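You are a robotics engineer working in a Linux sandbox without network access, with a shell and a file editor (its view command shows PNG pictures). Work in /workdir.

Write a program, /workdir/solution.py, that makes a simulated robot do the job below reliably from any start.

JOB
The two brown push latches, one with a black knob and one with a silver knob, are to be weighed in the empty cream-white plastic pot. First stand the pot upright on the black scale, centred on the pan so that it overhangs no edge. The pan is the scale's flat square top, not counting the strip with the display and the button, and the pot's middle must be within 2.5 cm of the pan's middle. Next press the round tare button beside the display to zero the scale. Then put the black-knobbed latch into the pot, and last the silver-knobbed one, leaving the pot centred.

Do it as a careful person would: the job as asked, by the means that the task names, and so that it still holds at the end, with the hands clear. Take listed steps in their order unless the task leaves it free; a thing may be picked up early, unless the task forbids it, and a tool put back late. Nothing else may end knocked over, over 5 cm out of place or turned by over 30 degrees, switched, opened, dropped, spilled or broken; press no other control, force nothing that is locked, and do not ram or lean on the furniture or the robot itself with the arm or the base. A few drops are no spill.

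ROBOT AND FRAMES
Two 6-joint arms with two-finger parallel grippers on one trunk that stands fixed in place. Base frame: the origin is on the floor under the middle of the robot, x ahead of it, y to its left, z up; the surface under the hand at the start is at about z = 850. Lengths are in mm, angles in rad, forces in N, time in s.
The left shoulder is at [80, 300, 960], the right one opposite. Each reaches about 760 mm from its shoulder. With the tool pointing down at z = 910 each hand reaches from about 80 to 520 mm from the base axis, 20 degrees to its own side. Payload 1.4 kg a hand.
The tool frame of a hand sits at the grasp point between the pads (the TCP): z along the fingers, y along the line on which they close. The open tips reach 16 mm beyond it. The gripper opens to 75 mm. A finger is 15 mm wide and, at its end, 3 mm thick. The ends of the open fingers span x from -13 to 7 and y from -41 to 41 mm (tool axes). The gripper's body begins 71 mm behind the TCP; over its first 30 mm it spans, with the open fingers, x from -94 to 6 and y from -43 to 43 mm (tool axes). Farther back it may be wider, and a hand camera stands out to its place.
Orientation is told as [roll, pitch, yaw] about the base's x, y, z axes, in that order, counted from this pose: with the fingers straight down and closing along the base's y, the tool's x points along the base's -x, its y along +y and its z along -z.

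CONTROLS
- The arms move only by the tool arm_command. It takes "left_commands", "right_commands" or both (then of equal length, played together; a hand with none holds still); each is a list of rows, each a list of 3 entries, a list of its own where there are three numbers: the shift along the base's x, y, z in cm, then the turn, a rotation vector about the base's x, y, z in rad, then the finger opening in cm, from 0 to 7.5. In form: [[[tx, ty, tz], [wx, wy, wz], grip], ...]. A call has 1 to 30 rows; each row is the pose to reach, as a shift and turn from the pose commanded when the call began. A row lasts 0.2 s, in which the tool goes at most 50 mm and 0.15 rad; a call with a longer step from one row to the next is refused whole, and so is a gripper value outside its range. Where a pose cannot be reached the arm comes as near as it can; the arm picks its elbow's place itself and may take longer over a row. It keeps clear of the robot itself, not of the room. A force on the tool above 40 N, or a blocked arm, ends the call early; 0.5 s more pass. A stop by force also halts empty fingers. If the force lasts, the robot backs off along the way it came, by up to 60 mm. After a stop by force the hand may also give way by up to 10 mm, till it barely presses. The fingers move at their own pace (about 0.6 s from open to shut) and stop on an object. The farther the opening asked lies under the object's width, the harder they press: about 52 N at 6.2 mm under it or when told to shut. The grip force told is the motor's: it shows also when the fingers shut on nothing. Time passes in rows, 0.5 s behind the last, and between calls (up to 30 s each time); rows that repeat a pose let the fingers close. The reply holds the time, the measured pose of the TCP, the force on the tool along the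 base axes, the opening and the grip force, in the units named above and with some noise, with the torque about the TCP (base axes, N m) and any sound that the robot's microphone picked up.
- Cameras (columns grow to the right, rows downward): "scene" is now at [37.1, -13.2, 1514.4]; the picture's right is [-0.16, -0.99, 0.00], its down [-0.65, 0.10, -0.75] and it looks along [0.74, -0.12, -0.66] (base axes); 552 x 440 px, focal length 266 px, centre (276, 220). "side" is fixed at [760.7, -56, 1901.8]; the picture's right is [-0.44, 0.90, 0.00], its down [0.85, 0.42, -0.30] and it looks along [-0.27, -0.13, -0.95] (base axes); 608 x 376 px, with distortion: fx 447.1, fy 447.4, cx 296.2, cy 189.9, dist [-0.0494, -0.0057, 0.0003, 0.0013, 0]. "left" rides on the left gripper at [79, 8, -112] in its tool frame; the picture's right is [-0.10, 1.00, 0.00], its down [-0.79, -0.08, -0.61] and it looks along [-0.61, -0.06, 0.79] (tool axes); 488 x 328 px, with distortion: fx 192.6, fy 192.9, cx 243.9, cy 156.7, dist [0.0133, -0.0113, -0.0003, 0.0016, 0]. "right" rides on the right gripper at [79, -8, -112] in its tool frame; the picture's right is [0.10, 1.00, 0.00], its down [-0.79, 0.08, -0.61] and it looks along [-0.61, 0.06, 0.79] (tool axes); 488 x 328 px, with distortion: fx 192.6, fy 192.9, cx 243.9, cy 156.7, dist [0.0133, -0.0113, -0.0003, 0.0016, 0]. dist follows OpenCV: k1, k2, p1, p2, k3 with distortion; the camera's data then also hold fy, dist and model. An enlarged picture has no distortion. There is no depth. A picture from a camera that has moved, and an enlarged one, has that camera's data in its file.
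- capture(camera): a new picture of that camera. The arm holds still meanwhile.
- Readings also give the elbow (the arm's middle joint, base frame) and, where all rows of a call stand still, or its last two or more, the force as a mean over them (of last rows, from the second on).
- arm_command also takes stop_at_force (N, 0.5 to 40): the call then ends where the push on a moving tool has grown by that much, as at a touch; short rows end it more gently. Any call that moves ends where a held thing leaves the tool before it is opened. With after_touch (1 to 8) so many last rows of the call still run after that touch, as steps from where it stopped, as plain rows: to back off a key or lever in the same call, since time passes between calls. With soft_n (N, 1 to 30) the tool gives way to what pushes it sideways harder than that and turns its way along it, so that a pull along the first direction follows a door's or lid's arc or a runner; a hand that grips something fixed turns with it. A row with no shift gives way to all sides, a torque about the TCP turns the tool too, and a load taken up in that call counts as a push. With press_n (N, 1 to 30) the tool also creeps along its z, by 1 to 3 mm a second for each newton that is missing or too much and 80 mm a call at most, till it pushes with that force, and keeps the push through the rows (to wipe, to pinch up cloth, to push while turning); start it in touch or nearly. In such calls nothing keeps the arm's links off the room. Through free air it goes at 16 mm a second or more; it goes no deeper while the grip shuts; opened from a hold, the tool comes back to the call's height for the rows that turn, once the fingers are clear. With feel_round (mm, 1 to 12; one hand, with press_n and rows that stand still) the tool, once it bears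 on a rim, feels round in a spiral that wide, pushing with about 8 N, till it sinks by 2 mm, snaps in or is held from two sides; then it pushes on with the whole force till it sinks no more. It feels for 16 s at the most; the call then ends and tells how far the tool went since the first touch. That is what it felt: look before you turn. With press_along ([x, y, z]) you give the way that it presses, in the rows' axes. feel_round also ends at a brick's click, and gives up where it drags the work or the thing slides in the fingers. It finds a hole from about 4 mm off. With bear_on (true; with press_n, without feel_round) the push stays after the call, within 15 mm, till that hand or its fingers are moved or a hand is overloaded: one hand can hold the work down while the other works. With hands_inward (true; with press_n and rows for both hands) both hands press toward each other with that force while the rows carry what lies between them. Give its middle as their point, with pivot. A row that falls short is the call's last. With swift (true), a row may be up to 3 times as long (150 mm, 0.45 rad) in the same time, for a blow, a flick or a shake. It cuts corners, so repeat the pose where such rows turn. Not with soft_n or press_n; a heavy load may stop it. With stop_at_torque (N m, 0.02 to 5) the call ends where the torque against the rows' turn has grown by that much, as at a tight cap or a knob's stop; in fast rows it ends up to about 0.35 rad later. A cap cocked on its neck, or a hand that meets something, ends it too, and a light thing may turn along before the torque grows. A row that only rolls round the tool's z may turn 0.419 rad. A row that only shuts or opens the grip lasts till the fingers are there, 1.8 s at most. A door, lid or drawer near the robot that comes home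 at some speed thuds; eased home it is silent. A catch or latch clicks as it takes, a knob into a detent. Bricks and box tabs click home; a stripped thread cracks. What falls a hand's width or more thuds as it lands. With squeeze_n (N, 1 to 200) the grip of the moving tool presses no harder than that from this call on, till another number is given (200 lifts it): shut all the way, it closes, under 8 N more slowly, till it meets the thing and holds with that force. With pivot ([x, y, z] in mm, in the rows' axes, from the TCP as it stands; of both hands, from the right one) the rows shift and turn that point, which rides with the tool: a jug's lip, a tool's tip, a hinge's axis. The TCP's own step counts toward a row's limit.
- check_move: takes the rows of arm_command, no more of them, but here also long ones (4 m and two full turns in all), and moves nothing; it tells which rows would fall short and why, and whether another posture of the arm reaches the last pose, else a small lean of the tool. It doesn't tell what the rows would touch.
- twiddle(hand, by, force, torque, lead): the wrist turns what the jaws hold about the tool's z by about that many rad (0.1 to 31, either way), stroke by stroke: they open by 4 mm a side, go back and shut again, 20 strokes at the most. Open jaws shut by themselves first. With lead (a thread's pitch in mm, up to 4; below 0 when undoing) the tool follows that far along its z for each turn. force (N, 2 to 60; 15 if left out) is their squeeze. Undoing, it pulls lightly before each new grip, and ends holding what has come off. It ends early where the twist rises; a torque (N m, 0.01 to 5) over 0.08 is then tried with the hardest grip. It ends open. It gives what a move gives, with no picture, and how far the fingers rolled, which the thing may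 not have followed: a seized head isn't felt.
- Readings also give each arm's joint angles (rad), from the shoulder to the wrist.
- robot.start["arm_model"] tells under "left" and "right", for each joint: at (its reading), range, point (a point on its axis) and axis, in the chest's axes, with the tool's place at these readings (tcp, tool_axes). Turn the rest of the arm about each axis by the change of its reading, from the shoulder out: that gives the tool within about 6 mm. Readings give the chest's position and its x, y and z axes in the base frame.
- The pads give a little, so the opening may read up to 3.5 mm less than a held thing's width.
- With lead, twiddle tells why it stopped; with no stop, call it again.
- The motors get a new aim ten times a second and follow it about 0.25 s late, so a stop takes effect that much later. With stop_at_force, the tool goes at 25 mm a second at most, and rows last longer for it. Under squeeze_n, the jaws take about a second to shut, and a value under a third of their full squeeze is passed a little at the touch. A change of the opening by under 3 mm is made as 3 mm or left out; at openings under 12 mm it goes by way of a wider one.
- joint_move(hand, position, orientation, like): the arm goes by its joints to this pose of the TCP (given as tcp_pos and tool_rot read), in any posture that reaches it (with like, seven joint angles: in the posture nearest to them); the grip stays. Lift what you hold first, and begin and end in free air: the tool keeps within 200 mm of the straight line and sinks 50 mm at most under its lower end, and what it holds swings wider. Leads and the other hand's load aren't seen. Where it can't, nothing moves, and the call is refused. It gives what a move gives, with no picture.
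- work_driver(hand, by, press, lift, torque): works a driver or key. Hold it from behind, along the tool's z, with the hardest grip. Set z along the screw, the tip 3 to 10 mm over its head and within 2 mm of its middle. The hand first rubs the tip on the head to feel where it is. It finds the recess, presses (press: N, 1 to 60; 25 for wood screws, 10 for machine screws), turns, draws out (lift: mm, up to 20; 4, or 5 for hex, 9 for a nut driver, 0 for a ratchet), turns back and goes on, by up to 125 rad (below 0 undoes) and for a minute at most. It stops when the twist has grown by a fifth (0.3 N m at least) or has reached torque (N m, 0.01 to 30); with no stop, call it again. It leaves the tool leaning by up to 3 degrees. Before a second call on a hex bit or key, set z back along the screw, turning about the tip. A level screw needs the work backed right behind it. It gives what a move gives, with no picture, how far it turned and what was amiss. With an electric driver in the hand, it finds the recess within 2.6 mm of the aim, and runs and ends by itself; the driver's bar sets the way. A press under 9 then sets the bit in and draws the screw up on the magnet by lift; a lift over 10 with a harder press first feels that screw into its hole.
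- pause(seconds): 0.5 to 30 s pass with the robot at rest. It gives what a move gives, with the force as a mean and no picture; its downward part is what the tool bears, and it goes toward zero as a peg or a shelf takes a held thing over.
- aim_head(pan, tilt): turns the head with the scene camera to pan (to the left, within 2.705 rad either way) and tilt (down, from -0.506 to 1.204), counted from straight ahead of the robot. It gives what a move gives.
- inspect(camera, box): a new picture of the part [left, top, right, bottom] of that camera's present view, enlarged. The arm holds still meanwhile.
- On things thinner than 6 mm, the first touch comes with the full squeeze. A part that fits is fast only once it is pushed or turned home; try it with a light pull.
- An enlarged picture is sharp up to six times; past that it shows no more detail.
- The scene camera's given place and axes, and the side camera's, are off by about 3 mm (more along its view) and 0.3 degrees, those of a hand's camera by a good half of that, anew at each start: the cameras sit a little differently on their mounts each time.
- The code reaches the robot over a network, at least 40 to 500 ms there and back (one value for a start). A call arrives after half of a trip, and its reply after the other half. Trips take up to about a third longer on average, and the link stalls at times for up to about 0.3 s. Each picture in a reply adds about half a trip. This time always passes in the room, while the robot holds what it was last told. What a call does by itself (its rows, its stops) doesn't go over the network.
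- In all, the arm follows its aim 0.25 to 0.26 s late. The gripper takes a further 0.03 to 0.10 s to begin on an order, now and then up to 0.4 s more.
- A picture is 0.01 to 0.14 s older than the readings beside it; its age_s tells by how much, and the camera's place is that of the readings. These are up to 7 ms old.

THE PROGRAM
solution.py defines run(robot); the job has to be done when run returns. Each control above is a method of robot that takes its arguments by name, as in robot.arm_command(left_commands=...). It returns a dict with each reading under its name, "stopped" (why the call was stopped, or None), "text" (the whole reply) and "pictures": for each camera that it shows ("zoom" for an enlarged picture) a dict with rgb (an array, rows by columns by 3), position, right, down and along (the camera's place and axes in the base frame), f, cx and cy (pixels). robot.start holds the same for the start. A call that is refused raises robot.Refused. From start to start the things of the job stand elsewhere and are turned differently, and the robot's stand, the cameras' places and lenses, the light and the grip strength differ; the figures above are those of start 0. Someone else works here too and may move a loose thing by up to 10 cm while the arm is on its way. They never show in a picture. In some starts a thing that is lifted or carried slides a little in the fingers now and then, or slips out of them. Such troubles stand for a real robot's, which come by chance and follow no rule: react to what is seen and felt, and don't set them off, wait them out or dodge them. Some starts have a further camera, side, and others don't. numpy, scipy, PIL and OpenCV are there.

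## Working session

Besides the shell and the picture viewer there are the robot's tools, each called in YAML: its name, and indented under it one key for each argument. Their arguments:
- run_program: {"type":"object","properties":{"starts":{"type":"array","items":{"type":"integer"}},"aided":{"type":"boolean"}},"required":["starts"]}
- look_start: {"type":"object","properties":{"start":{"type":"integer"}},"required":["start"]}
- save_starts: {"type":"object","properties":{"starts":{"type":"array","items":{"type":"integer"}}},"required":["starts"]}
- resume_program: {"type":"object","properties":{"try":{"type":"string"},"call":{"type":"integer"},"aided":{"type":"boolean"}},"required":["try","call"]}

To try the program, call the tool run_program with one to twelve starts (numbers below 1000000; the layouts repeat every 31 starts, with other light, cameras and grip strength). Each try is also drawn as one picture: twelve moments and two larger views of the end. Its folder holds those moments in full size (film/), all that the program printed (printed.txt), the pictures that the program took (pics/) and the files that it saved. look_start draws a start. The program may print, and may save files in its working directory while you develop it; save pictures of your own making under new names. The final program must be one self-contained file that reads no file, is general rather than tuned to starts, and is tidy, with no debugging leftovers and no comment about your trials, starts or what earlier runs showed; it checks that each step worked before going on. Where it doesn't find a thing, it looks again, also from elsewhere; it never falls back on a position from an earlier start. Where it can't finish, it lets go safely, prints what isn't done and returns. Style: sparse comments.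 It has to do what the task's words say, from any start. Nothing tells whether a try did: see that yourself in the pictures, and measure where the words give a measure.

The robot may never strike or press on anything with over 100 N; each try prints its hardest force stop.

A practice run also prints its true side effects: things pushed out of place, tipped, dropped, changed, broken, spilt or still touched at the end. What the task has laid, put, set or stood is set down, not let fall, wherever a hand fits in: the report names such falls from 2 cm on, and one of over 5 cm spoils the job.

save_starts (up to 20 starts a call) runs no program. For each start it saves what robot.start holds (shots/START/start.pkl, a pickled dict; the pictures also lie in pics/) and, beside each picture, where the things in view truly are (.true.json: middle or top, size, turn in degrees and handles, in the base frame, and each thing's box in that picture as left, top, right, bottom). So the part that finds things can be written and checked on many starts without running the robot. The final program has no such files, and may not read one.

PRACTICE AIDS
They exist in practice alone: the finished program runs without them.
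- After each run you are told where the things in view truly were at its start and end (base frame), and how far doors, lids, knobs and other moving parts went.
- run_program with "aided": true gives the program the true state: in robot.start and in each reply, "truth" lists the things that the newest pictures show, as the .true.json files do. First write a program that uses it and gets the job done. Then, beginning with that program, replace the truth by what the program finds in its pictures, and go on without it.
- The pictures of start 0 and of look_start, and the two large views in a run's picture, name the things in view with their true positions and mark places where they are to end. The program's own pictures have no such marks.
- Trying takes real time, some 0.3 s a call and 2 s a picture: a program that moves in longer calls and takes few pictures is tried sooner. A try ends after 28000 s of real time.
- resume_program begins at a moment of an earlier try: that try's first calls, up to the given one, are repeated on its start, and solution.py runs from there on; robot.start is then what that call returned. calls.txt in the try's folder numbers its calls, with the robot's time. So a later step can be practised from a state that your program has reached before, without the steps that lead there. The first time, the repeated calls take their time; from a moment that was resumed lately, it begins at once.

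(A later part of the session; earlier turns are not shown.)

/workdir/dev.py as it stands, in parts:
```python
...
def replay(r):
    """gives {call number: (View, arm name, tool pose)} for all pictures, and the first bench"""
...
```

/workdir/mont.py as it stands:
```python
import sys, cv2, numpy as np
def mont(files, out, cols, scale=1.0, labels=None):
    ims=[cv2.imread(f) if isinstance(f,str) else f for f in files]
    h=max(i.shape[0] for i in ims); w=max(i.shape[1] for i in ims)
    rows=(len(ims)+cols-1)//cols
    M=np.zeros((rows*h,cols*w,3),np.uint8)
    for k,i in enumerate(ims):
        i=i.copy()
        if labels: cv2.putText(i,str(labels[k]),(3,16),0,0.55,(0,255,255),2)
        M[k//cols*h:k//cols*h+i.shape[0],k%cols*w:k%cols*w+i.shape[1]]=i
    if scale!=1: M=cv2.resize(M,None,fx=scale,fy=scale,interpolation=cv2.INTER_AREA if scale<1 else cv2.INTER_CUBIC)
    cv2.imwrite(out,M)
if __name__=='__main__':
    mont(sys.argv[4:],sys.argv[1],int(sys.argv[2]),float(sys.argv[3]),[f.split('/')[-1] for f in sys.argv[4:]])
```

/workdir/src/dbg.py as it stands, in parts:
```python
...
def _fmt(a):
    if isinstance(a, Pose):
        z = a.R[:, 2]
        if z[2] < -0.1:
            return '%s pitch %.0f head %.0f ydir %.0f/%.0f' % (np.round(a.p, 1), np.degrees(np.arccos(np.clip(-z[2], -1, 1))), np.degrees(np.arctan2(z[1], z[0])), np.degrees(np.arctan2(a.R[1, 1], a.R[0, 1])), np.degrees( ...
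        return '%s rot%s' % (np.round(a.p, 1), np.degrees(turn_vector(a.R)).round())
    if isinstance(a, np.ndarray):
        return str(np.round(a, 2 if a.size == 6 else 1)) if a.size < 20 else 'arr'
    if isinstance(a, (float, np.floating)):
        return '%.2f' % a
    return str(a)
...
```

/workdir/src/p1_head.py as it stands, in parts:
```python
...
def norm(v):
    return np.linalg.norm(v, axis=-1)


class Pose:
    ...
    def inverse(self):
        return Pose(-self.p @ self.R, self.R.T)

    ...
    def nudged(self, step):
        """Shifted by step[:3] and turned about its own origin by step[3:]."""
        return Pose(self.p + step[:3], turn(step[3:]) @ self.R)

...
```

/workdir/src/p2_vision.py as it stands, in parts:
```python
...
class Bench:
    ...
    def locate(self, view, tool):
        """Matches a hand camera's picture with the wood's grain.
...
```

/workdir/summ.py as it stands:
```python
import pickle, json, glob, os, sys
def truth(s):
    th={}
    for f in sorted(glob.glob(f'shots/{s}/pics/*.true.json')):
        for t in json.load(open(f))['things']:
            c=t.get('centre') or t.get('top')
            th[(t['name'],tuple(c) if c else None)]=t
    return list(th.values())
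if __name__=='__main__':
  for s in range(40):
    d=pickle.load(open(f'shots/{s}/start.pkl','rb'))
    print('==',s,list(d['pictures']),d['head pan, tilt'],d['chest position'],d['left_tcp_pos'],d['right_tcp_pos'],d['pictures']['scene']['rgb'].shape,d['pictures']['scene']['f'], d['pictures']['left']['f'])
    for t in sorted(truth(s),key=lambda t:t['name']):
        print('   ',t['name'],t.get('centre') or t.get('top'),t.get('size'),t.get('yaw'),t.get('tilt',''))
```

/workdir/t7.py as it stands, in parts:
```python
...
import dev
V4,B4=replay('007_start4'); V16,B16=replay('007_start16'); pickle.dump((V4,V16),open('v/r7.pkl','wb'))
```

View /workdir/v/a.png

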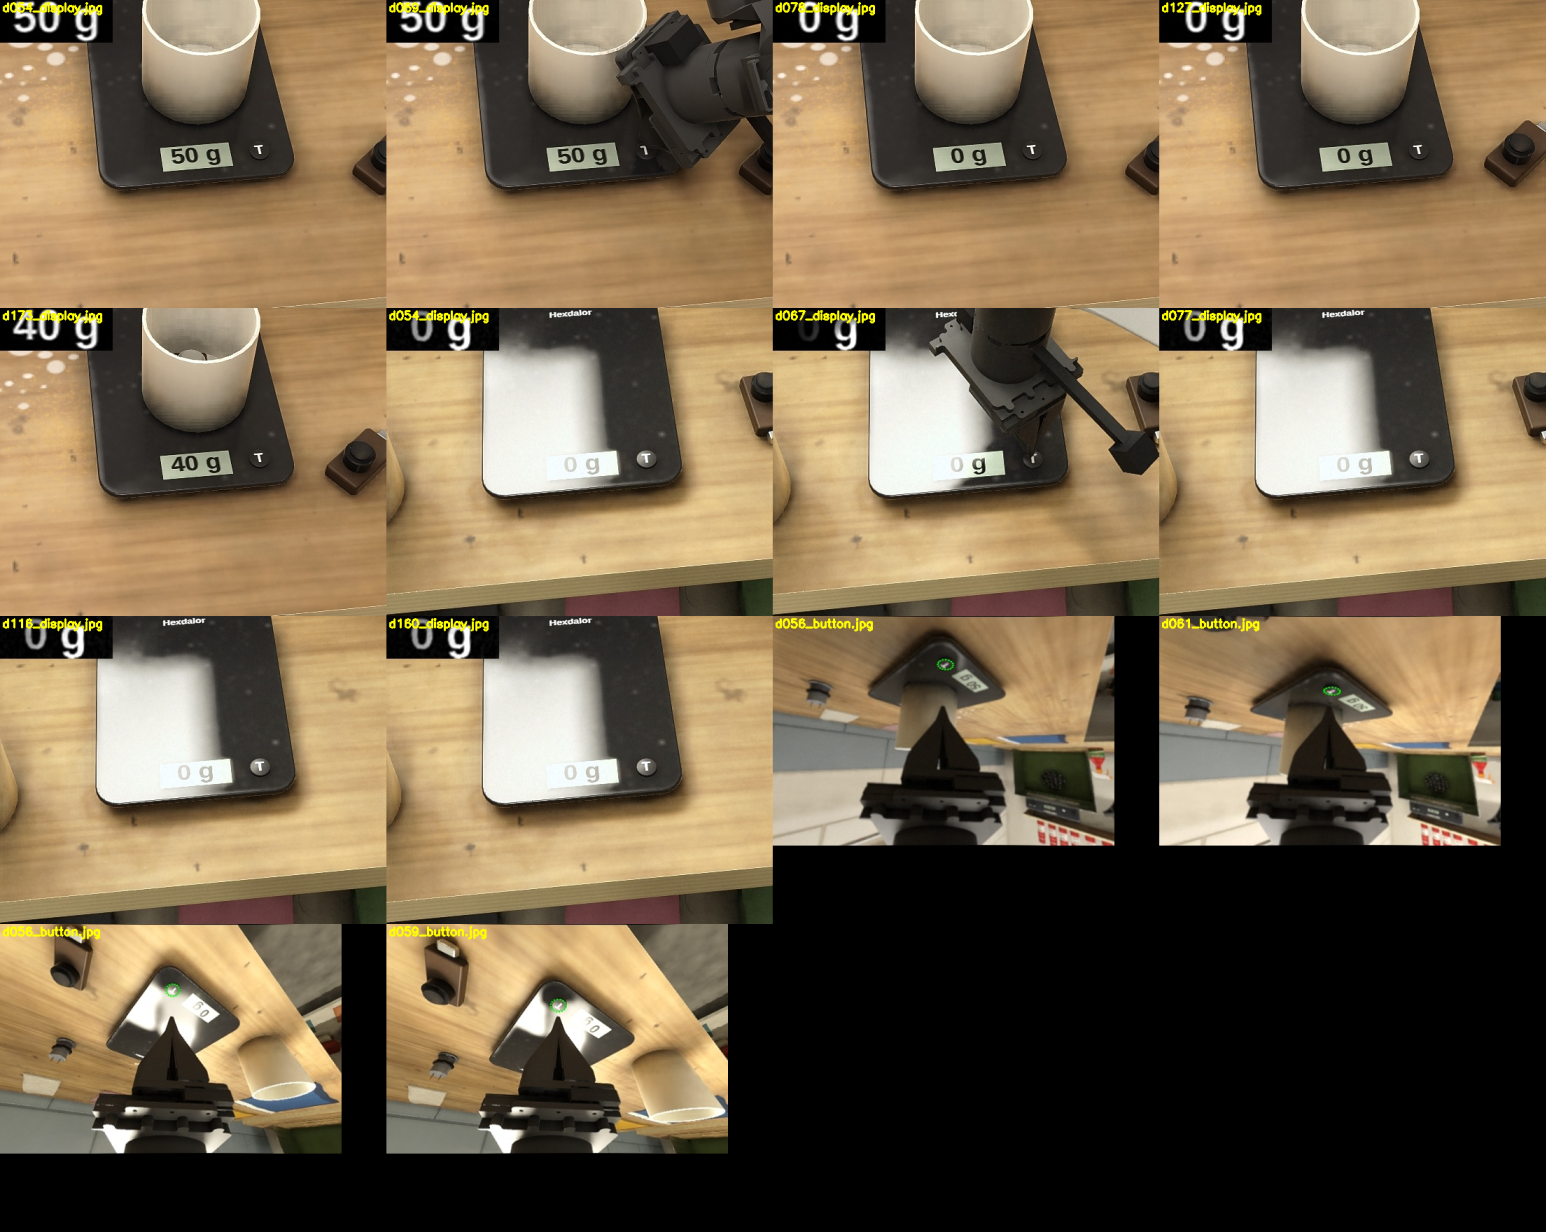

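```bash
cd /workdir
cat > t9.py <<'E'
from dev import *
rng=np.random.default_rng(1)
for r,ks in(('007_start4',[56,100,15]),('007_start16',[81,101,129,152,56])):
    V,B=replay(r)
    for k in ks:
        v,h,T=V[k]; mount=T.inverse()@v.pose; out=''
        for t in range(12):
            d=rng.normal(size=6); d=np.r_[d[:3]/norm(d[:3])*22,d[3:]/norm(d[3:])*0.09]; P=T.nudged(d); v.pose=P@mount
            f=B.locate(v,P); out+=' -' if f is None else ' %.0f'%norm(P.nudged(f[0]).p-T.p)
        print(r,k,T.p.round(),'pitch %.0f'%np.degrees(np.arccos(-T.R[2,2])),out)
E
python t9.py
```

```text
007_start4 56 [451. -58. 939.] pitch 11  0 - - 0 0 0 0 0 0 0 0 0
007_start4 100 [ 445.  192. 1018.] pitch 30  1 - 1 1 1 1 1 1 1 1 1 1
007_start4 15 [ 437.  243. 1013.] pitch 46  1 1 - 1 1 - 1 1 1 - 1 -
007_start16 81 [ 408. -278.  949.] pitch 14  0 0 0 0 0 0 0 0 0 0 0 0
007_start16 101 [ 495. -111. 1039.] pitch 18  0 0 0 0 0 0 0 0 0 0 0 0
007_start16 129 [ 610. -395.  951.] pitch 28  0 0 - 0 0 0 0 0 0 0 0 0
007_start16 152 [ 504. -113. 1042.] pitch 25  1 1 1 1 1 1 1 1 1 1 1 1
007_start16 56 [ 424. -170.  940.] pitch 40  - 0 0 4 3 0 0 0 0 - - 0
```

```bash
cd /workdir; sed -n '/^21 fix/,/^51 scale/p' runs/007_start16/notes.txt | cut -c1-150; sed -n '/^149 fix/,$p' runs/007_start16/notes.txt | grep "^   " | cut -c1-170; grep -h heard runs/007*/notes.txt | cut -c1-200
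```

```text
21 fix [ 459.2  166.2 1002. ] pitch 50 head 34 ydir 126/-2 [  1.  -15.4 -17.1] [-1.   4.6 -1. ] sd [0.5 0.7 0.4]
21 see_pot [403.2 267.9 861.7] rot[ 5. -0. -0.] 0.29 0.24 [-26.3  77.6   0.4]
   22 t33 r n8 d[-39.   66.3   8.4] g45 -> [420.3, 229.8, 1021.6] op 45.0 gf 0 F[-4. -8. -3.] 
   23 t34 r n2 d[ -0.3   2.5 -10.6] g45 -> [420.7, 231.6, 1016.7] op 45.0 gf 0 F[-5. -8. -4.] 
   24 t35 r n2 d[-1.   1.  -6.7] g45 -> [420.0, 231.8, 1008.0] op 45.0 gf 0 F[-1. -2.  1.] 
   25 t36 r n2 d[0.4 0.1 2.5] g45 -> [420.0, 233.3, 1008.5] op 45.0 gf 0 F[-2. -6. -2.] 
   26 t37 r n2 d[-0.1 -1.1  1.7] g45 -> [420.0, 233.1, 999.6] op 45.0 gf 0 F[4. 6. 2.] 
   27 t38 r n4 d[  0.9   0.6 -28.9] g45 -> [421.0, 233.4, 972.4] op 45.0 gf 0 F[-2. -3. -2.] 
   28 t39 r n2 d[ 0.1  0.1 -1.9] g45 -> [419.0, 233.0, 977.5] op 45.0 gf 0 F[ -7. -11.  -3.] 
   29 t40 r n2 d[ 0.9  0.8 -8. ] g45 -> [420.9, 235.0, 975.9] op 45.0 gf 0 F[1. 1. 1.] 
   30 t41 r n2 d[-0.2 -1.2 -5.2] g45 -> [420.7, 234.9, 966.4] op 45.0 gf 0 F[-1. -2. -0.] 
   31 t42 r n2 d[-0.5 -0.8  3.7] g45 -> [420.4, 234.1, 965.6] op 45.0 gf 0 F[-4. -7. -3.] 
   32 t43 r n2 d[-0.1 -0.1  4.1] g45 -> [420.9, 233.6, 971.8] op 45.0 gf 0 F[-3. -5. -2.] 
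   33 t46 r n3 d[0. 0. 0.] g0 -> [420.4, 234.3, 975.1] op 3.3 gf 31 F[-1. -4.  1.] 
   34 t48 r n3 d[ 0.1 -0.9 15.5] g0 -> [419.4, 231.5, 989.5] op 3.3 gf 31 F[-4. -7. -3.] 
35 fix [422.1 216.  972.4] pitch 48 head 39 ydir 126/3 [-1.1  0.6 -0.7] [-0.   0.1  0.2] sd [0.5 0.7 0.5]
35 see_pot [453.9 182.6 866.6] rot[ 1. -1. -0.] 0.60 0.29 [ 51.7 -82.5 -10.2]
   36 t54 r n27 d[ 120.6 -387.6    3.2] g0 -> [541.5, -153.4, 986.8] op 3.3 gf 31 F[4. 1. 1.] 
37 fix [ 535.5 -162.6  971.3] pitch 47 head 16 ydir 103/4 [ 3.3 -0.2  5. ] [ 0.7 -0.2  0.2] sd [0.6 1.4 0.4]
37 see_pot [ 553.4 -204.3  870.3] rot[  2.  -0. -23.] 0.58 0.27 [ 18.4 -94.8  -5.5]
   38 t58 r n10 d[-19.3  94.    7.9] g0 -> [518.0, -63.6, 996.3] op 3.3 gf 31 F[-3. -2. -2.] 
   39 t58 r n2 d[ 4.3  3.5 -2. ] g0 -> [522.5, -60.4, 994.7] op 3.3 gf 31 F[-5. -4. -2.] 
40 fix [520.5 -70.8 982.1] pitch 48 head 17 ydir 103/4 [ 1.  -2.8  1.5] [ 0.2 -0.  -0.1] sd [0.7 1.6 0.8]
40 see_pot [ 562.8 -105.1  876.5] rot[ -1.   7. -23.] 0.38 0.30 [ 42.9 -88.2 -10.6]
   41 t60 r n4 d[-27.4  -7.3  -0.2] g0 -> [498.3, -65.4, 988.9] op 3.3 gf 31 F[ 2.  0. -0.] 
   42 t61 r n2 d[-3.3 -2.1  5.3] g0 -> [493.2, -67.9, 993.0] op 3.3 gf 31 F[5. 3. 1.] 
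   43 t62 r n2 d[2.  0.2 0.8] g0 -> [494.4, -67.6, 993.6] op 3.3 gf 31 F[ 1. -1. -2.] 
   44 t64 r n4 d[ 0.5  0.4 -9.3] g0 -> [494.8, -67.2, 989.5] op 3.3 gf 31 F[3. 0. 1.] 
   45 t65 r n3 d[0. 0. 0.] g24 -> [494.8, -67.4, 989.4] op 24.3 gf 0 F[ 1.  0. -0.] 
   46 t67 r n5 d[-0.6 -0.2 44.9] g24 -> [496.6, -67.7, 1029.6] op 24.3 gf 0 F[ 0.  1. -3.] 
   47 t72 r n23 d[-298.2 -494.7   33.5] g24 -> [199.8, -564.4, 1069.5] op 24.3 gf 0 F[ 2. -3.  2.] 
51 scale [ 517.1 -111.8  850. ] rot[-0. -0. -0.] 0.78
   150 t203 r n20 d[-101.   284.7  197.9] g0 -> [519.2, -101.9, 1102.8] op 24.6 gf 36 F[ 3.  1. -0.] 
   151 t205 r n5 d[ -7.   -4.  -66.3] g0 -> [508.7, -102.6, 1047.5] op 24.6 gf 37 F[2. 2. 1.] 
   153 t207 r n4 d[ 12.2  -8.7 -26.3] g0 -> [520.0, -112.8, 1017.1] op 24.6 gf 37 F[-6. -2. -5.] 
   154 t208 r n2 d[1.1 1.4 5. ] g0 -> [522.7, -111.7, 1021.8] op 24.6 gf 36 F[4. 1. 2.] 
   155 t209 r n2 d[-1.8  0.5 -0.2] g0 -> [520.5, -111.8, 1014.8] op 24.6 gf 37 F[7. 3. 2.] 
   156 t210 r n2 d[0.8 0.6 7.4] g0 -> [522.1, -110.9, 1028.0] op 24.6 gf 37 F[-3. -1. -3.] 
   157 t211 r n2 d[-1.  -0.2 -6.8] g0 -> [520.6, -111.1, 1019.8] op 24.6 gf 37 F[4. 1. 2.] 
   159 t212 r n2 d[-0.1  1.1  0.9] g0 -> [520.1, -110.9, 1020.3] op 24.6 gf 37 F[-2. -1. -3.] 
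   160 t213 r n2 d[0.1 1.2 0.9] g0 -> [520.4, -110.0, 1022.0] op 24.6 gf 37 F[-4. -2. -3.] 
   161 t215 r n4 d[ -0.    0.3 -22. ] g0 -> [520.0, -109.9, 997.6] op 24.6 gf 37 F[3. 2. 1.] 
   162 t216 r n2 d[0.3 0.6 2.9] g0 -> [520.8, -109.3, 998.7] op 24.6 gf 37 F[ 4.  1. -0.] 
   163 t217 r n2 d[-0.4  0.2  2.2] g0 -> [520.7, -108.9, 1001.3] op 24.6 gf 36 F[7. 2. 2.] 
   164 t218 r n2 d[-0.7  0.1 -1.5] g0 -> [520.1, -109.2, 1001.4] op 24.6 gf 37 F[7. 2. 2.] 
   166 t220 r n3 d[0. 0. 0.] g33 -> [520.5, -109.1, 1001.6] op 32.5 gf 0 F[8. 2. 2.] 
   167 t221 r n4 d[-0.1 -0.5 27.7] g33 -> [519.7, -110.6, 1040.2] op 32.5 gf 0 F[-11.  -3.  -7.] 
   168 t226 r n22 d[-324.6 -449.7   22.2] g33 -> [197.1, -558.9, 1056.8] op 32.5 gf 0 F[ 2. -1.  3.] 
   67 t93 r n6 d[ -0.2   0.6 -12.2] g0 -> [435.6, -159.7, 894.5] op 0.0 gf 4 F[-0.  0.  3.] heard: click
```

```bash
cd /workdir; ls; wc -l src/*.py; cat build.py; cat src/p1_head.py
```

```text
build.py
dev.py
geo.py
ins0.py
kin.py
mont.py
pics
reg0.py
reg1.py
reg2.py
runs
shots
solution.py
src
start0
summ.py
t1.py
t2.py
t3.py
t4.py
t5.py
t6.py
t7.py
t8.py
t9.py
tv.py
v
   59 src/dbg.py
  124 src/p1_head.py
  433 src/p2_vision.py
  207 src/p3_arm.py
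  329 src/p4_job.py
 1152 total
import sys,re,ast
parts=['p1_head','p2_vision','p3_arm','p4_job']
src=''.join(open(f'/workdir/src/{p}.py').read() for p in parts)
if 'final' in sys.argv:
    lines=src.split('\n'); drop=set()
    for n in ast.walk(ast.parse(src)):
        if isinstance(n,ast.Expr) and isinstance(n.value,ast.Call) and getattr(n.value.func,'id','')=='DBG': drop|=set(range(n.lineno-1,n.end_lineno))
    src='\n'.join(l for k,l in enumerate(lines) if k not in drop); assert 'DBG' not in src
else:
    for x in sys.argv[1:]: src+=open(x).read()
    src+=open('/workdir/src/dbg.py').read()
ast.parse(src); open('/workdir/solution.py','w').write(src); print(len(src.split('\n')),'lines')
"""Weigh two push latches in a pot: pot on the scale, tare, black knob in, silver knob in.

The head camera maps the bench and finds the things. A hand finds its own true pose by
matching its camera against that map. Lengths are in mm, angles in rad.
"""
import itertools
from collections import namedtuple

import cv2
import numpy as np
from scipy import ndimage
from scipy.linalg import block_diag
from scipy.optimize import least_squares
from scipy.spatial.transform import Rotation

BENCH_Z = 850.0
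PAN_Z = BENCH_Z + 18
POT_R, POT_INNER_R, POT_H, POT_FLOOR = 48.0, 45.0, 100.0, 5.0
# Places on the scale, from the middle of its foot; its x points away from the display.
SCALE_HALF = np.array([110.0, 85.0])
PAN = np.array([18.0, 0.0, 18.0])
BUTTON = np.array([-86.0, -55.0, 21.0])
DISPLAY = np.array([-86.0, 0.0, 18.0])
X, Y, Z = np.eye(3)
FINGERS_DOWN = np.diag([-1.0, 1.0, -1.0])
FULL_OPENING, STRAIGHTEST_ELBOW = 75.0, 0.5
POT_GRIP_DEPTH, TIP_CLEARANCE, WALL_CLEARANCE, RELEASE_WIDENING, CLUTTER_H = 22, 2.5, 4, 8, 55


class Setback(Exception):
    """An attempt has not worked."""


# ---------------------------------------------------------------- geometry

def turn(vector):
    return cv2.Rodrigues(np.asarray(vector, float))[0]


def turn_vector(matrix):
    return Rotation.from_matrix(matrix).as_rotvec()


def norm(v):
    return np.linalg.norm(v, axis=-1)


class Pose:
    def __init__(self, p=(0, 0, 0), R=np.eye(3)):
        self.p, self.R = np.array(p, float), R

    def __call__(self, points):
        return np.asarray(points) @ self.R.T + self.p

    def __matmul__(self, other):
        return Pose(self(other.p), self.R @ other.R)

    def inverse(self):
        return Pose(-self.p @ self.R, self.R.T)

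    def shifted(self, shift):
        return Pose(self.p + shift, self.R)

    def nudged(self, step):
        """Shifted by step[:3] and turned about its own origin by step[3:]."""
        return Pose(self.p + step[:3], turn(step[3:]) @ self.R)

    def step_to(self, other):
        return np.r_[other.p - self.p, turn_vector(other.R @ self.R.T)]


def circle(radius, z, count=24, centre=(0, 0)):
    a = np.arange(count) * 2 * np.pi / count
    return np.c_[centre[0] + radius * np.cos(a), centre[1] + radius * np.sin(a), np.full(count, z)]


def lattice(*axes):
    return np.array(list(itertools.product(*axes)), float)


def rounded_box(half, radius, z):
    arc = circle(radius, z, 16, half - radius)[:5]
    return np.concatenate([arc * signs for signs in lattice((-1, 1), (-1, 1), (1,))])


def chamfered_box(half, chamfer):
    return np.concatenate([lattice((-1, 1), (-1, 1), (-1, 1)) * (half - chamfer * (1 - axis)) for axis in (X, Y, Z)])


SCALE_TOP = rounded_box(SCALE_HALF, 21, 17.5)
POT_SOLID = np.r_[circle(POT_R, 0, 48), circle(POT_R, POT_H, 48)]
# The latch's origin is the middle of its body; x points to the bolt and z to the knob.
BODY_HALF = np.array([31.0, 17.0, 7.3])
KNOB, KNOB_R = np.array([-8.0, 0.0, 15.0]), 12.5
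LATCH_SOLIDS = {
    'body': chamfered_box(BODY_HALF, 2.3),
    'knob': np.concatenate([circle(r, z, 16, KNOB) for r, z in ((KNOB_R, 7.3), (KNOB_R, 21.7), (9, 25.7))]),
    'bolt': lattice((31, 40), (-7, 7), (-4.4, 3)),
}
LATCH_POINTS = np.concatenate([*LATCH_SOLIDS.values(), lattice(np.linspace(-20, 20, 5), (-17, 17), (-6, 6))])
# How a latch can lie: upright, on either side, on its knob, propped on its knob, on its end.
LATCH_RESTS = [turn(v) for v in (0 * X, X * np.pi / 2, -X * np.pi / 2, X * np.pi, Y * -np.pi / 2)]
LATCH_RESTS += [turn(v) @ turn(X * np.pi) for v in (Y * 0.5, X * 0.95, X * -0.95)]

# A finger in the tool frame: z, the x of its slanted edge, its thickness.
FINGER = np.array([[-70, -94, 23.5], [-54, -92, 22.6], [-49, -75, 21.8], [-42, -60, 19.6],
                   [-33, -47, 16.2], [-18, -33, 10.3], [-3, -20, 6.2], [16, -6, 2.8]])
FINGER_BACK, FINGER_TIP = 7.0, 16.0
PAD, PRESSING_CORNER = np.array([-2.0, 0.0, 9.0]), np.array([5.0, 0.0, FINGER_TIP])
HOUSING = np.r_[lattice(np.linspace(-96, 8, 5), np.linspace(-45, 45, 5), (-71, -103)),
                circle(30, -140, 8, (-44, 0)), circle(35, -190, 8, (-44, 0)),
                lattice(np.linspace(0, 70, 5), (-10, 10), (-119,)),
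                lattice((74, 90, 106), (-22, 0, 22), (-108, -141))]


def finger_points(opening, spacing=3.0):
    z = np.arange(FINGER_TIP, -71, -spacing)
    slant, thick = (np.interp(z, FINGER[:, 0], FINGER[:, k]) for k in (1, 2))
    return np.concatenate([np.c_[slant + share * (FINGER_BACK - slant), side * (opening / 2 + out * thick), z]
                           for share in (0, 0.25, 0.5, 0.75, 1) for side in (-1, 1) for out in (0, 1)])


def hand_points(opening, spacing=3.0):
    return np.r_[finger_points(opening, spacing), HOUSING]
```

```bash
cd /workdir; cat src/p2_vision.py
```

```text
# ---------------------------------------------------------------- pictures

def blur(image, sigma):
    return cv2.GaussianBlur(image, (0, 0), sigma)


def soft_step(value, width):
    return 0.5 + 0.5 * np.tanh(value / width)


def disc(radius):
    return cv2.getStructuringElement(cv2.MORPH_ELLIPSE, (2 * radius + 1, 2 * radius + 1))


def lookup(image, uv):
    uv = uv.astype(np.float32)
    return cv2.remap(image, uv[..., 0], uv[..., 1], cv2.INTER_LINEAR, borderMode=cv2.BORDER_REPLICATE)


def best_match(scores):
    row, column = np.unravel_index(scores.argmax(), scores.shape)
    return scores[row, column], row, column


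def camera_pose(picture):
    axes = np.column_stack([picture['right'], picture['down'], picture['along']])
    return Pose(picture['position'], Rotation.from_matrix(axes).as_matrix())


class View:
    """A picture without lens distortion, and the pose of its camera."""

    def __init__(self, picture, pose=None):
        self.pose = pose or camera_pose(picture)
        self.f, self.centre = picture['f'], np.array([picture['cx'], picture['cy']])
        rgb = np.ascontiguousarray(picture['rgb'])
        if picture.get('dist') is not None:
            lens, plain = (np.array([[self.f, 0, self.centre[0]], [0, fy, self.centre[1]], [0, 0, 1]])
                           for fy in (picture['fy'], self.f))
            rgb = cv2.undistort(rgb, lens, np.asarray(picture['dist'], float), None, plain)
        self.rgb = rgb.astype(np.float32) + 6
        self.size = np.array(rgb.shape[1::-1])

    def project(self, points, pose=None):
        local = (pose or self.pose).inverse()(points)
        return self.centre + self.f * local[..., :2] / np.maximum(local[..., 2:], 1.0)

    def rays(self, uv):
        return np.concatenate([(uv - self.centre) / self.f, np.ones_like(uv[..., :1])], -1) @ self.pose.R.T

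    def on_level(self, uv, z):
        rays = self.rays(np.asarray(uv, float))
        return self.pose.p + rays * (z - self.pose.p[2]) / np.minimum(rays[..., 2:], -1e-3)

    def within(self, uv):
        return ((uv > 2) & (uv < self.size - 3)).all(-1)

    def pixels_per_mm(self, point):
        return self.f / max(self.pose.inverse()(point)[2], 20.0)

    def flatten(self, plane, half, step=1.0):
        """The picture laid onto a plane's x (rows) and y (columns), and where it has content."""
        x, y = np.meshgrid(*(np.arange(-h, h + step / 2, step) for h in half), indexing='ij')
        uv = self.project(plane(np.stack([x, y, 0 * x], -1)))
        return lookup(self.rgb, uv), self.within(uv)


def wood_colour(rgb, valid=True):
    r, g, b = np.moveaxis(rgb, -1, 0)
    likely = valid & (r > 1.35 * b) & (r < 3 * b) & (r > 1.1 * g) & (r < 1.55 * g) & (r > 70)
    return np.median(rgb[likely] if likely.sum() > 200 else rgb.reshape(-1, 3), axis=0)


def shades(rgb, wood):
    """How much lighter and how much greyer than the wood each pixel is."""
    ratio = np.log(blur(rgb, 0.8) / wood)
    return ratio.mean(-1), ratio[..., 2] + 2 * ratio[..., 1] - 3 * ratio[..., 0]


# ---------------------------------------------------------------- fitting shapes to edges

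def outline(view, pose, solid, spacing, sign=0):
    """Samples of a convex solid's outline: its own points, outward image normals, contrast sign."""
    uv = view.project(pose(solid))
    order = cv2.convexHull(uv.astype(np.float32), returnPoints=False).ravel()
    order = np.r_[order, order[0]]
    sides = np.diff(uv[order], axis=0)
    run = np.r_[0, np.cumsum(norm(sides))]
    at = np.arange(0.5, run[-1], spacing * view.pixels_per_mm(pose.p))
    side = np.searchsorted(run, at) - 1
    points = np.column_stack([np.interp(at, run, solid[order, k]) for k in range(3)])
    normals = sides[side][:, ::-1] * (1, -1) / norm(sides[side])[:, None]
    return np.c_[points, normals, np.full(len(at), sign)]


def covered(view, pose, solid, points):
    hull = cv2.convexHull(view.project(pose(solid)).astype(np.float32))
    return np.array([cv2.pointPolygonTest(hull, tuple(map(float, uv)), True) > -1.5
                     for uv in view.project(points)], bool)


def fit_edges(view, edges, pose, freedom, reaches):
    """Moves a shape onto the picture's edges. Gives its pose and the share of edges that were met."""
    freedom = np.maximum(freedom, 1e-6)
    start, step = pose, np.zeros(6)
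    scale = view.pixels_per_mm(pose.p)
    image = blur(view.rgb, max(0.6, 0.35 * scale))
    tolerance = max(0.8 * scale, 0.8)
    for reach in reaches:
        samples = edges(view, pose)
        samples = samples[view.within(view.project(pose(samples[:, :3])))]
        if len(samples) < 12:
            return pose, 0.0
        points, normals, signs = samples[:, :3], samples[:, 3:5], samples[:, 5:]
        uv = view.project(pose(points))
        span = max(reach * scale, 2.5)
        offsets = np.arange(-span, span + 0.25, 0.5)
        probe = uv[:, None] + normals[:, None] * offsets[:, None]
        gap = normals[:, None] * max(0.6 * scale, 0.8)
        inner, outer = lookup(image, probe - gap), lookup(image, probe + gap)
        change = (inner - outer) / (inner + outer).mean(1, keepdims=True) * 2
        light = change.mean(-1)
        tint = 1.5 * norm(change - light[..., None])
        strength = np.where(signs == 0, np.hypot(light, tint), np.maximum(signs * light, 0))
        peak = (strength * np.exp(-0.7 * (offsets / span) ** 2)).argmax(1)
        weights = strength ** 3 * (np.abs(offsets - offsets[peak][:, None]) <= tolerance) + 1e-12
        found = (uv * normals).sum(1) + (weights * offsets).sum(1) / weights.sum(1)
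        seen = np.clip(strength[np.arange(len(peak)), peak] / 0.04 - 0.5, 0, 1)

        def misses(trial):
            return (view.project(start.nudged(trial)(points)) * normals).sum(1) - found

        step = least_squares(lambda s: np.r_[seen * misses(s) / max(span / 4, tolerance / 2), s / freedom],
                             step, x_scale=freedom, loss='cauchy', max_nfev=12).x
        pose = start.nudged(step)
    return pose, float(np.mean(seen * (np.abs(misses(step)) < tolerance)))


def lying(shift, yaw):
    return np.array([shift, shift, 0, 0, 0, yaw])


def scale_edges(view, pose):
    return outline(view, pose, SCALE_TOP, 5)


def pot_edges(view, pose):
    wall = outline(view, pose, POT_SOLID, 6)
    return np.r_[wall[wall[:, 2] < POT_H - 3],
                 outline(view, pose, circle(POT_R, POT_H, 48), 5, 1),
                 outline(view, pose, circle(POT_INNER_R, POT_H, 48), 5, -1)]


def latch_order(view, pose):
    """The latch's parts from the farthest to the nearest."""
    eye = pose.inverse()(view.pose.p)
    depth = {'body': 0, 'knob': eye[2] - BODY_HALF[2], 'bolt': eye[0] - BODY_HALF[0]}
    return sorted(depth, key=depth.get)


def latch_edges(view, pose):
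    order, samples = latch_order(view, pose), []
    for k, name in enumerate(order):
        part = outline(view, pose, LATCH_SOLIDS[name], 2)
        for nearer in order[k + 1:]:
            part = part[~covered(view, pose, LATCH_SOLIDS[nearer], pose(part[:, :3]))]
        samples.append(part)
    return np.concatenate(samples)


# ---------------------------------------------------------------- the things

def latch_stencil(view, pose, corner, shape):
    """Masks of the latch's body, knob and bolt, and of a margin round it."""
    labels = np.zeros(shape, np.uint8)
    for name in latch_order(view, pose):
        hull = cv2.convexHull(np.int32(16 * (view.project(pose(LATCH_SOLIDS[name])) - corner)))
        cv2.fillConvexPoly(labels, hull, 1 + list(LATCH_SOLIDS).index(name), shift=4)
    margin = cv2.dilate(labels, disc(max(2, round(4 * view.pixels_per_mm(pose.p))))) > 0
    return [labels == 1, labels == 2, labels == 3, margin & (labels == 0)]


Latch = namedtuple('Latch', 'pose score knob_light')


def fit_latch(view, guesses, search, freedom, wood=None):
    """The best of the guessed latch poses, each shifted in the picture by up to search, then refined."""
    light, grey = shades(view.rgb, wood_colour(view.rgb) if wood is None else wood)
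    brown = soft_step(-0.38 - light, 0.12) * soft_step(0.58 - grey, 0.15)
    metal = soft_step(grey - 0.5, 0.15)
    evidence = [2 * brown - 1, 1.4 * metal - 0.4 - 0.3 * brown, metal * soft_step(light + 0.3, 0.15) - brown, -brown]
    scale = view.pixels_per_mm(guesses[0].p)
    half, slack = int(48 * scale), int(search * scale)
    pad = half + slack + 1
    evidence = [np.pad(e.astype(np.float32), pad) for e in evidence]

    def match(pose, slack):
        centre = np.clip(view.project(pose.p).astype(int), 0, view.size - 1)
        masks = latch_stencil(view, pose, centre - half, (2 * half, 2 * half))
        (u0, v0), (u1, v1) = centre + pad - half - slack, centre + pad + half + slack
        scores = sum(cv2.matchTemplate(e[v0:v1, u0:u1], m.astype(np.float32), cv2.TM_CCORR)
                     for e, m in zip(evidence, masks))
        score, row, column = best_match(scores)
        area = sum(m.sum() for m in masks[:3])
        return score, area, view.project(pose.p) + (column - slack, row - slack)

    trials = []
    for pose in guesses:
        score, _, uv = match(pose, slack)
        if freedom[2] == 0:
            place = view.on_level(uv, pose.p[2])
        else:
            place = view.pose.p + view.rays(uv) * view.pose.inverse()(pose.p)[2]
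        trials.append((score, Pose(place, pose.R)))
    fits = []
    for _, pose in sorted(trials, key=lambda t: -t[0])[:4]:
        pose, met = fit_edges(view, latch_edges, pose, freedom, (4, 3, 2, 1.5))
        score, area, _ = match(pose, 0)
        knob = latch_stencil(view, pose, 0, light.shape)[1]
        knob_light = np.percentile(light[knob], 70) if knob.sum() > 60 * scale ** 2 else np.nan
        fits.append((score * (0.5 + met), Latch(pose, min(met + 0.1, score / max(area, 1)), knob_light)))
    return max(fits, key=lambda f: f[0])[1]


def resting_latch(place, floor, rest, yaw):
    R = turn(Z * yaw) @ rest
    return Pose([place[0], place[1], floor - (LATCH_POINTS @ R[2]).min()], R)


def find_latch(view, place, floor):
    """The latch near a place: upright if that explains the picture, else in whichever way it lies."""
    best = None
    for rests in (LATCH_RESTS[:1], LATCH_RESTS[1:]):
        guesses = [resting_latch(place, floor, rest, yaw) for rest in rests
                   for yaw in np.radians(np.arange(0, 360, 15))]
        fit = fit_latch(view, guesses, 22, lying(8, 0.2))
        if best is None or fit.score > best.score:
            best = fit
        if best.score > 0.45:
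            break
    return best


def rim_match(image, valid):
    """Score and place of the best thin bright ring of the pot's size, at 1 mm a pixel."""
    light = blur(np.log(image[..., 1] + image[..., 2]), 0.7)
    ridge = np.minimum(cv2.morphologyEx(light, cv2.MORPH_TOPHAT, disc(4)) / 0.08, 1) * valid
    radius = np.hypot(*np.mgrid[-56:57, -56:57])
    ring, inside = np.abs(radius - 46.5) < 1.3, (radius > 36) & (radius < 42)
    kernel = (ring / ring.sum() - inside / inside.sum()).astype(np.float32)
    return best_match(cv2.filter2D(ridge.astype(np.float32), -1, kernel))


def find_pot(view, place, floor):
    """The pot near a place: standing on the floor's level, else leaning on something."""
    leans = [[0 * Z], [lean * d for lean in (0.16, 0.32) for d in circle(1, 0, 8)]]
    best = (None, 0.0)
    for group, freedom in zip(leans, (lying(6, 0), [6, 6, 6, 0.1, 0.1, 0])):
        trials = []
        for lean in group:
            foot = floor if not lean.any() else BENCH_Z + POT_R * norm(lean)
            rim = Pose([place[0], place[1], foot + POT_H], turn(lean))
            score, row, column = rim_match(*view.flatten(rim, (110, 110)))
            trials.append((score, rim @ Pose([row - 110, column - 110, -POT_H])))
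        for _, pose in sorted(trials, key=lambda t: -t[0])[:3]:
            best = max(best, fit_edges(view, pot_edges, pose, freedom, (5, 3, 2, 1.5)), key=lambda f: f[1])
        if best[1] > 0.7:
            break
    return best


def find_scale(view, pose):
    """The scale near a rough pose, turned so that the lettered button is at its place."""
    pose, met = fit_edges(view, scale_edges, pose, lying(10, 0.1), (8, 5, 3, 2))

    def lettering(trial):
        patch = np.log(view.flatten(trial @ Pose(BUTTON), (7, 7), 0.5)[0].mean(-1))
        return np.percentile(patch, 95) - np.percentile(patch, 30)

    return max((pose, pose @ Pose(R=turn(Z * np.pi))), key=lettering), met


def display_ink(view, scale):
    """The display's dark strokes, upright, from 0 to 1; None where they cannot be made out."""
    image, valid = view.flatten(scale @ Pose(DISPLAY, turn(Z * np.pi)), (10.5, 28), 0.35)
    light = blur(np.log(image.mean(-1)), 1.0)
    ink = cv2.morphologyEx(light, cv2.MORPH_BLACKHAT, disc(8))
    strongest = np.percentile(ink, 97)
    if not valid.all() or strongest < max(0.06, 5 * np.median(ink)):
        return None
    return np.minimum(ink / strongest, 1)


# ---------------------------------------------------------------- the bench

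def grain(image, mask, fine, coarse):
    mask = mask.astype(np.float32)
    fine, coarse = (blur(image * mask, sigma) / (blur(mask, sigma) + 1e-3) for sigma in (fine, coarse))
    return (fine - coarse) * mask


def match_patches(first, second, usable, half, reach):
    """Where patches of the first image lie in the second, and how firmly in each direction."""
    second = np.pad(second, reach)
    sources, targets, firmness = [], [], []
    for v, u in itertools.product(*(range(half, n - half, 12) for n in first.shape)):
        patch = np.s_[v - half:v + half + 1, u - half:u + half + 1]
        if usable[patch].mean() < 0.75:
            continue
        around = second[v - half:v + half + 1 + 2 * reach, u - half:u + half + 1 + 2 * reach]
        scores = cv2.matchTemplate(around, first[patch], cv2.TM_CCOEFF_NORMED)
        score, j, i = best_match(scores)
        if score < 0.5 or min(i, j) == 0 or max(i, j) == 2 * reach:
            continue
        s = scores[j - 1:j + 2, i - 1:i + 2].astype(float)
        cross = (s[0, 2] + s[2, 0] - s[0, 0] - s[2, 2]) / 4
        bend = np.array([[2 * score - s[1, 0] - s[1, 2], cross], [cross, 2 * score - s[0, 1] - s[2, 1]]])
        if np.linalg.eigvalsh(bend)[0] < 1e-3:
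            continue
        fraction = np.linalg.solve(bend, [s[1, 2] - s[1, 0], s[2, 1] - s[0, 1]]) / 2
        if np.abs(fraction).max() < 1.5:
            sources.append((u, v))
            targets.append(fraction + (u + i - reach, v + j - reach))
            firmness.append(np.linalg.cholesky(bend / 0.1).T)
    return np.array(sources), np.array(targets), np.array(firmness)


class Bench:
    """The bench top seen from above, at 1 mm a pixel, pieced together from several views."""
    MIDDLE, HALF = np.array([590.0, -50.0, BENCH_Z]), np.array([350, 700])

    def __init__(self, views):
        self.views = views
        self.rgb, self.valid = self.layer(BENCH_Z)
        self.colour = wood_colour(self.rgb, self.valid)
        light, self.grey = shades(self.rgb, self.colour)
        plain = self.valid & (np.abs(self.grey) < 0.38) & (light > -0.7)
        around = cv2.resize(ndimage.median_filter(np.where(plain, light, 0)[::8, ::8], 19), light.shape[::-1])
        self.light = light - around
        bare = (plain & (self.light > -0.35)).astype(np.uint8)
        self.bare = cv2.morphologyEx(bare, cv2.MORPH_CLOSE, disc(5))
        self.texture = np.log(self.rgb.mean(-1))
        parts = ndimage.label(cv2.morphologyEx(bare, cv2.MORPH_OPEN, disc(10)))[0]
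        largest = parts == np.bincount(parts[parts > 0], minlength=2).argmax()
        hull = cv2.convexHull(np.int32(np.argwhere(largest)[:, ::-1]))
        self.top = cv2.fillConvexPoly(np.zeros_like(bare), hull, 1)

    def layer(self, z):
        rgb, valid = np.ones((*(2 * self.HALF + 1), 3), np.float32), False
        for view in self.views:
            image, inside = view.flatten(Pose([*self.MIDDLE[:2], z]), self.HALF)
            rgb[inside], valid = image[inside], valid | inside
        return rgb, valid

    def place(self, row, column, z=BENCH_Z):
        return np.r_[self.MIDDLE[:2] - self.HALF + (row, column), z]

    def pixel(self, points):
        return (points[..., :2] - self.MIDDLE[:2] + self.HALF)[..., ::-1]

    def pot_guess(self, floor):
        score, row, column = rim_match(*self.layer(floor + POT_H))
        return score, self.place(row, column, floor)

    def scale_guess(self):
        rgb, valid = self.layer(PAN_Z - 4)
        other = np.where(valid, soft_step(shades(rgb, self.colour)[1] - 0.45, 0.15), 1)[::4, ::4]
        grid = 4 * np.moveaxis(np.mgrid[-42:43, -42:43], 0, -1)
        trials = []
        for yaw in np.radians(np.arange(-90, 90, 5)):
            beyond = (np.abs(grid @ turn(Z * yaw)[:2, :2]) - SCALE_HALF).max(-1)
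            inside, round_it = (beyond < -3) & (beyond > -40), (beyond > 5) & (beyond < 24)
            kernel = inside / inside.sum() - round_it / round_it.sum()
            score, row, column = best_match(cv2.filter2D(other.astype(np.float32), -1, kernel))
            trials.append((score, Pose(self.place(4 * row, 4 * column), turn(Z * yaw))))
        return max(trials, key=lambda t: t[0])[1]

    def latch_guesses(self):
        """Middles of the brown patches of about a latch's size, the likeliest first."""
        brown = (self.valid & (self.light < -0.35) & (self.grey < 0.58) & (self.grey > -0.4)).astype(np.uint8)
        brown = cv2.morphologyEx(brown, cv2.MORPH_OPEN, disc(3)).astype(np.float32)
        amount = (blur(brown, 15) - blur(brown, 45)) * self.top
        peaks = np.argwhere((amount == cv2.dilate(amount, disc(25))) & (amount > 0.12))
        return [self.place(*peak) for peak in sorted(peaks, key=lambda peak: -amount[tuple(peak)])[:8]]

    def clutter(self, solids):
        """Distance from the dark things on the bench other than these."""
        dark = np.uint8((self.light < -0.3) & (self.grey > 0.5)) & cv2.erode(self.top, disc(8))
        for solid in solids:
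            shadow = self.pixel(self.views[0].on_level(self.views[0].project(np.r_[solid, solid * (1, 1, 0) + BENCH_Z * Z]), BENCH_Z))
            cv2.fillConvexPoly(dark, cv2.convexHull(np.int32(shadow)), 0)
        return cv2.distanceTransform(1 - cv2.morphologyEx(dark, cv2.MORPH_OPEN, disc(6)), cv2.DIST_L2, 3)

    def locate(self, view, tool):
        """Matches a hand camera's picture with the wood's grain.

        Gives the step from the believed to the true tool pose and its covariance, or None.
        """
        mount = tool.inverse() @ view.pose
        light, grey = shades(view.rgb, wood_colour(view.rgb))
        wood = cv2.morphologyEx(np.uint8((np.abs(grey) < 0.4) & (light > -0.7)), cv2.MORPH_CLOSE, disc(3))
        wood, texture = cv2.erode(wood, disc(2)) > 0, np.log(view.rgb.mean(-1))
        bare = cv2.erode(self.bare, disc(3)).astype(np.float32)
        uv = np.stack(np.meshgrid(*map(np.arange, view.size)), -1)
        step, spread = np.zeros(6), np.array([20, 20, 20, 0.2, 0.2, 0.2])
        for reach, half, fine, coarse in ((22, 22, 1.5, 6), (8, 18, 1.2, 5), (4, 14, 1, 4), (3, 14, 1, 4)):
            view.pose = tool.nudged(step) @ mount
            ground = view.on_level(uv, BENCH_Z)
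            pixels = self.pixel(ground)
            known = (lookup(bare, pixels) > 0.9) & (norm(ground - view.pose.p) < 520)
            seen, mapped, firmness = match_patches(
                grain(texture, wood, fine, coarse), grain(lookup(self.texture, pixels), known, fine, coarse),
                wood & known, half, reach)
            if len(seen) < 12:
                break
            points = view.on_level(mapped, BENCH_Z)

            def misses(trial):
                off = view.project(points, tool.nudged(trial) @ mount) - seen
                return np.r_[np.einsum('nij,nj->ni', firmness, off).ravel(), trial / spread]

            for slack in (reach / 3, 0.5):
                fit = least_squares(misses, step, loss='cauchy', f_scale=slack, x_scale=spread, max_nfev=20)
                step = fit.x
        view.pose = tool @ mount
        if len(seen) < 25:
            return None
        agreeing = np.repeat(norm(fit.fun[:-6].reshape(-1, 2)) < 0.7, 2)
        if agreeing.mean() < 0.55 or agreeing.sum() < 44:
            return None
        slopes = fit.jac[:-6][agreeing]
        return step, np.linalg.inv(slopes.T @ slopes / 4 + np.diag(spread ** -2.0))
```

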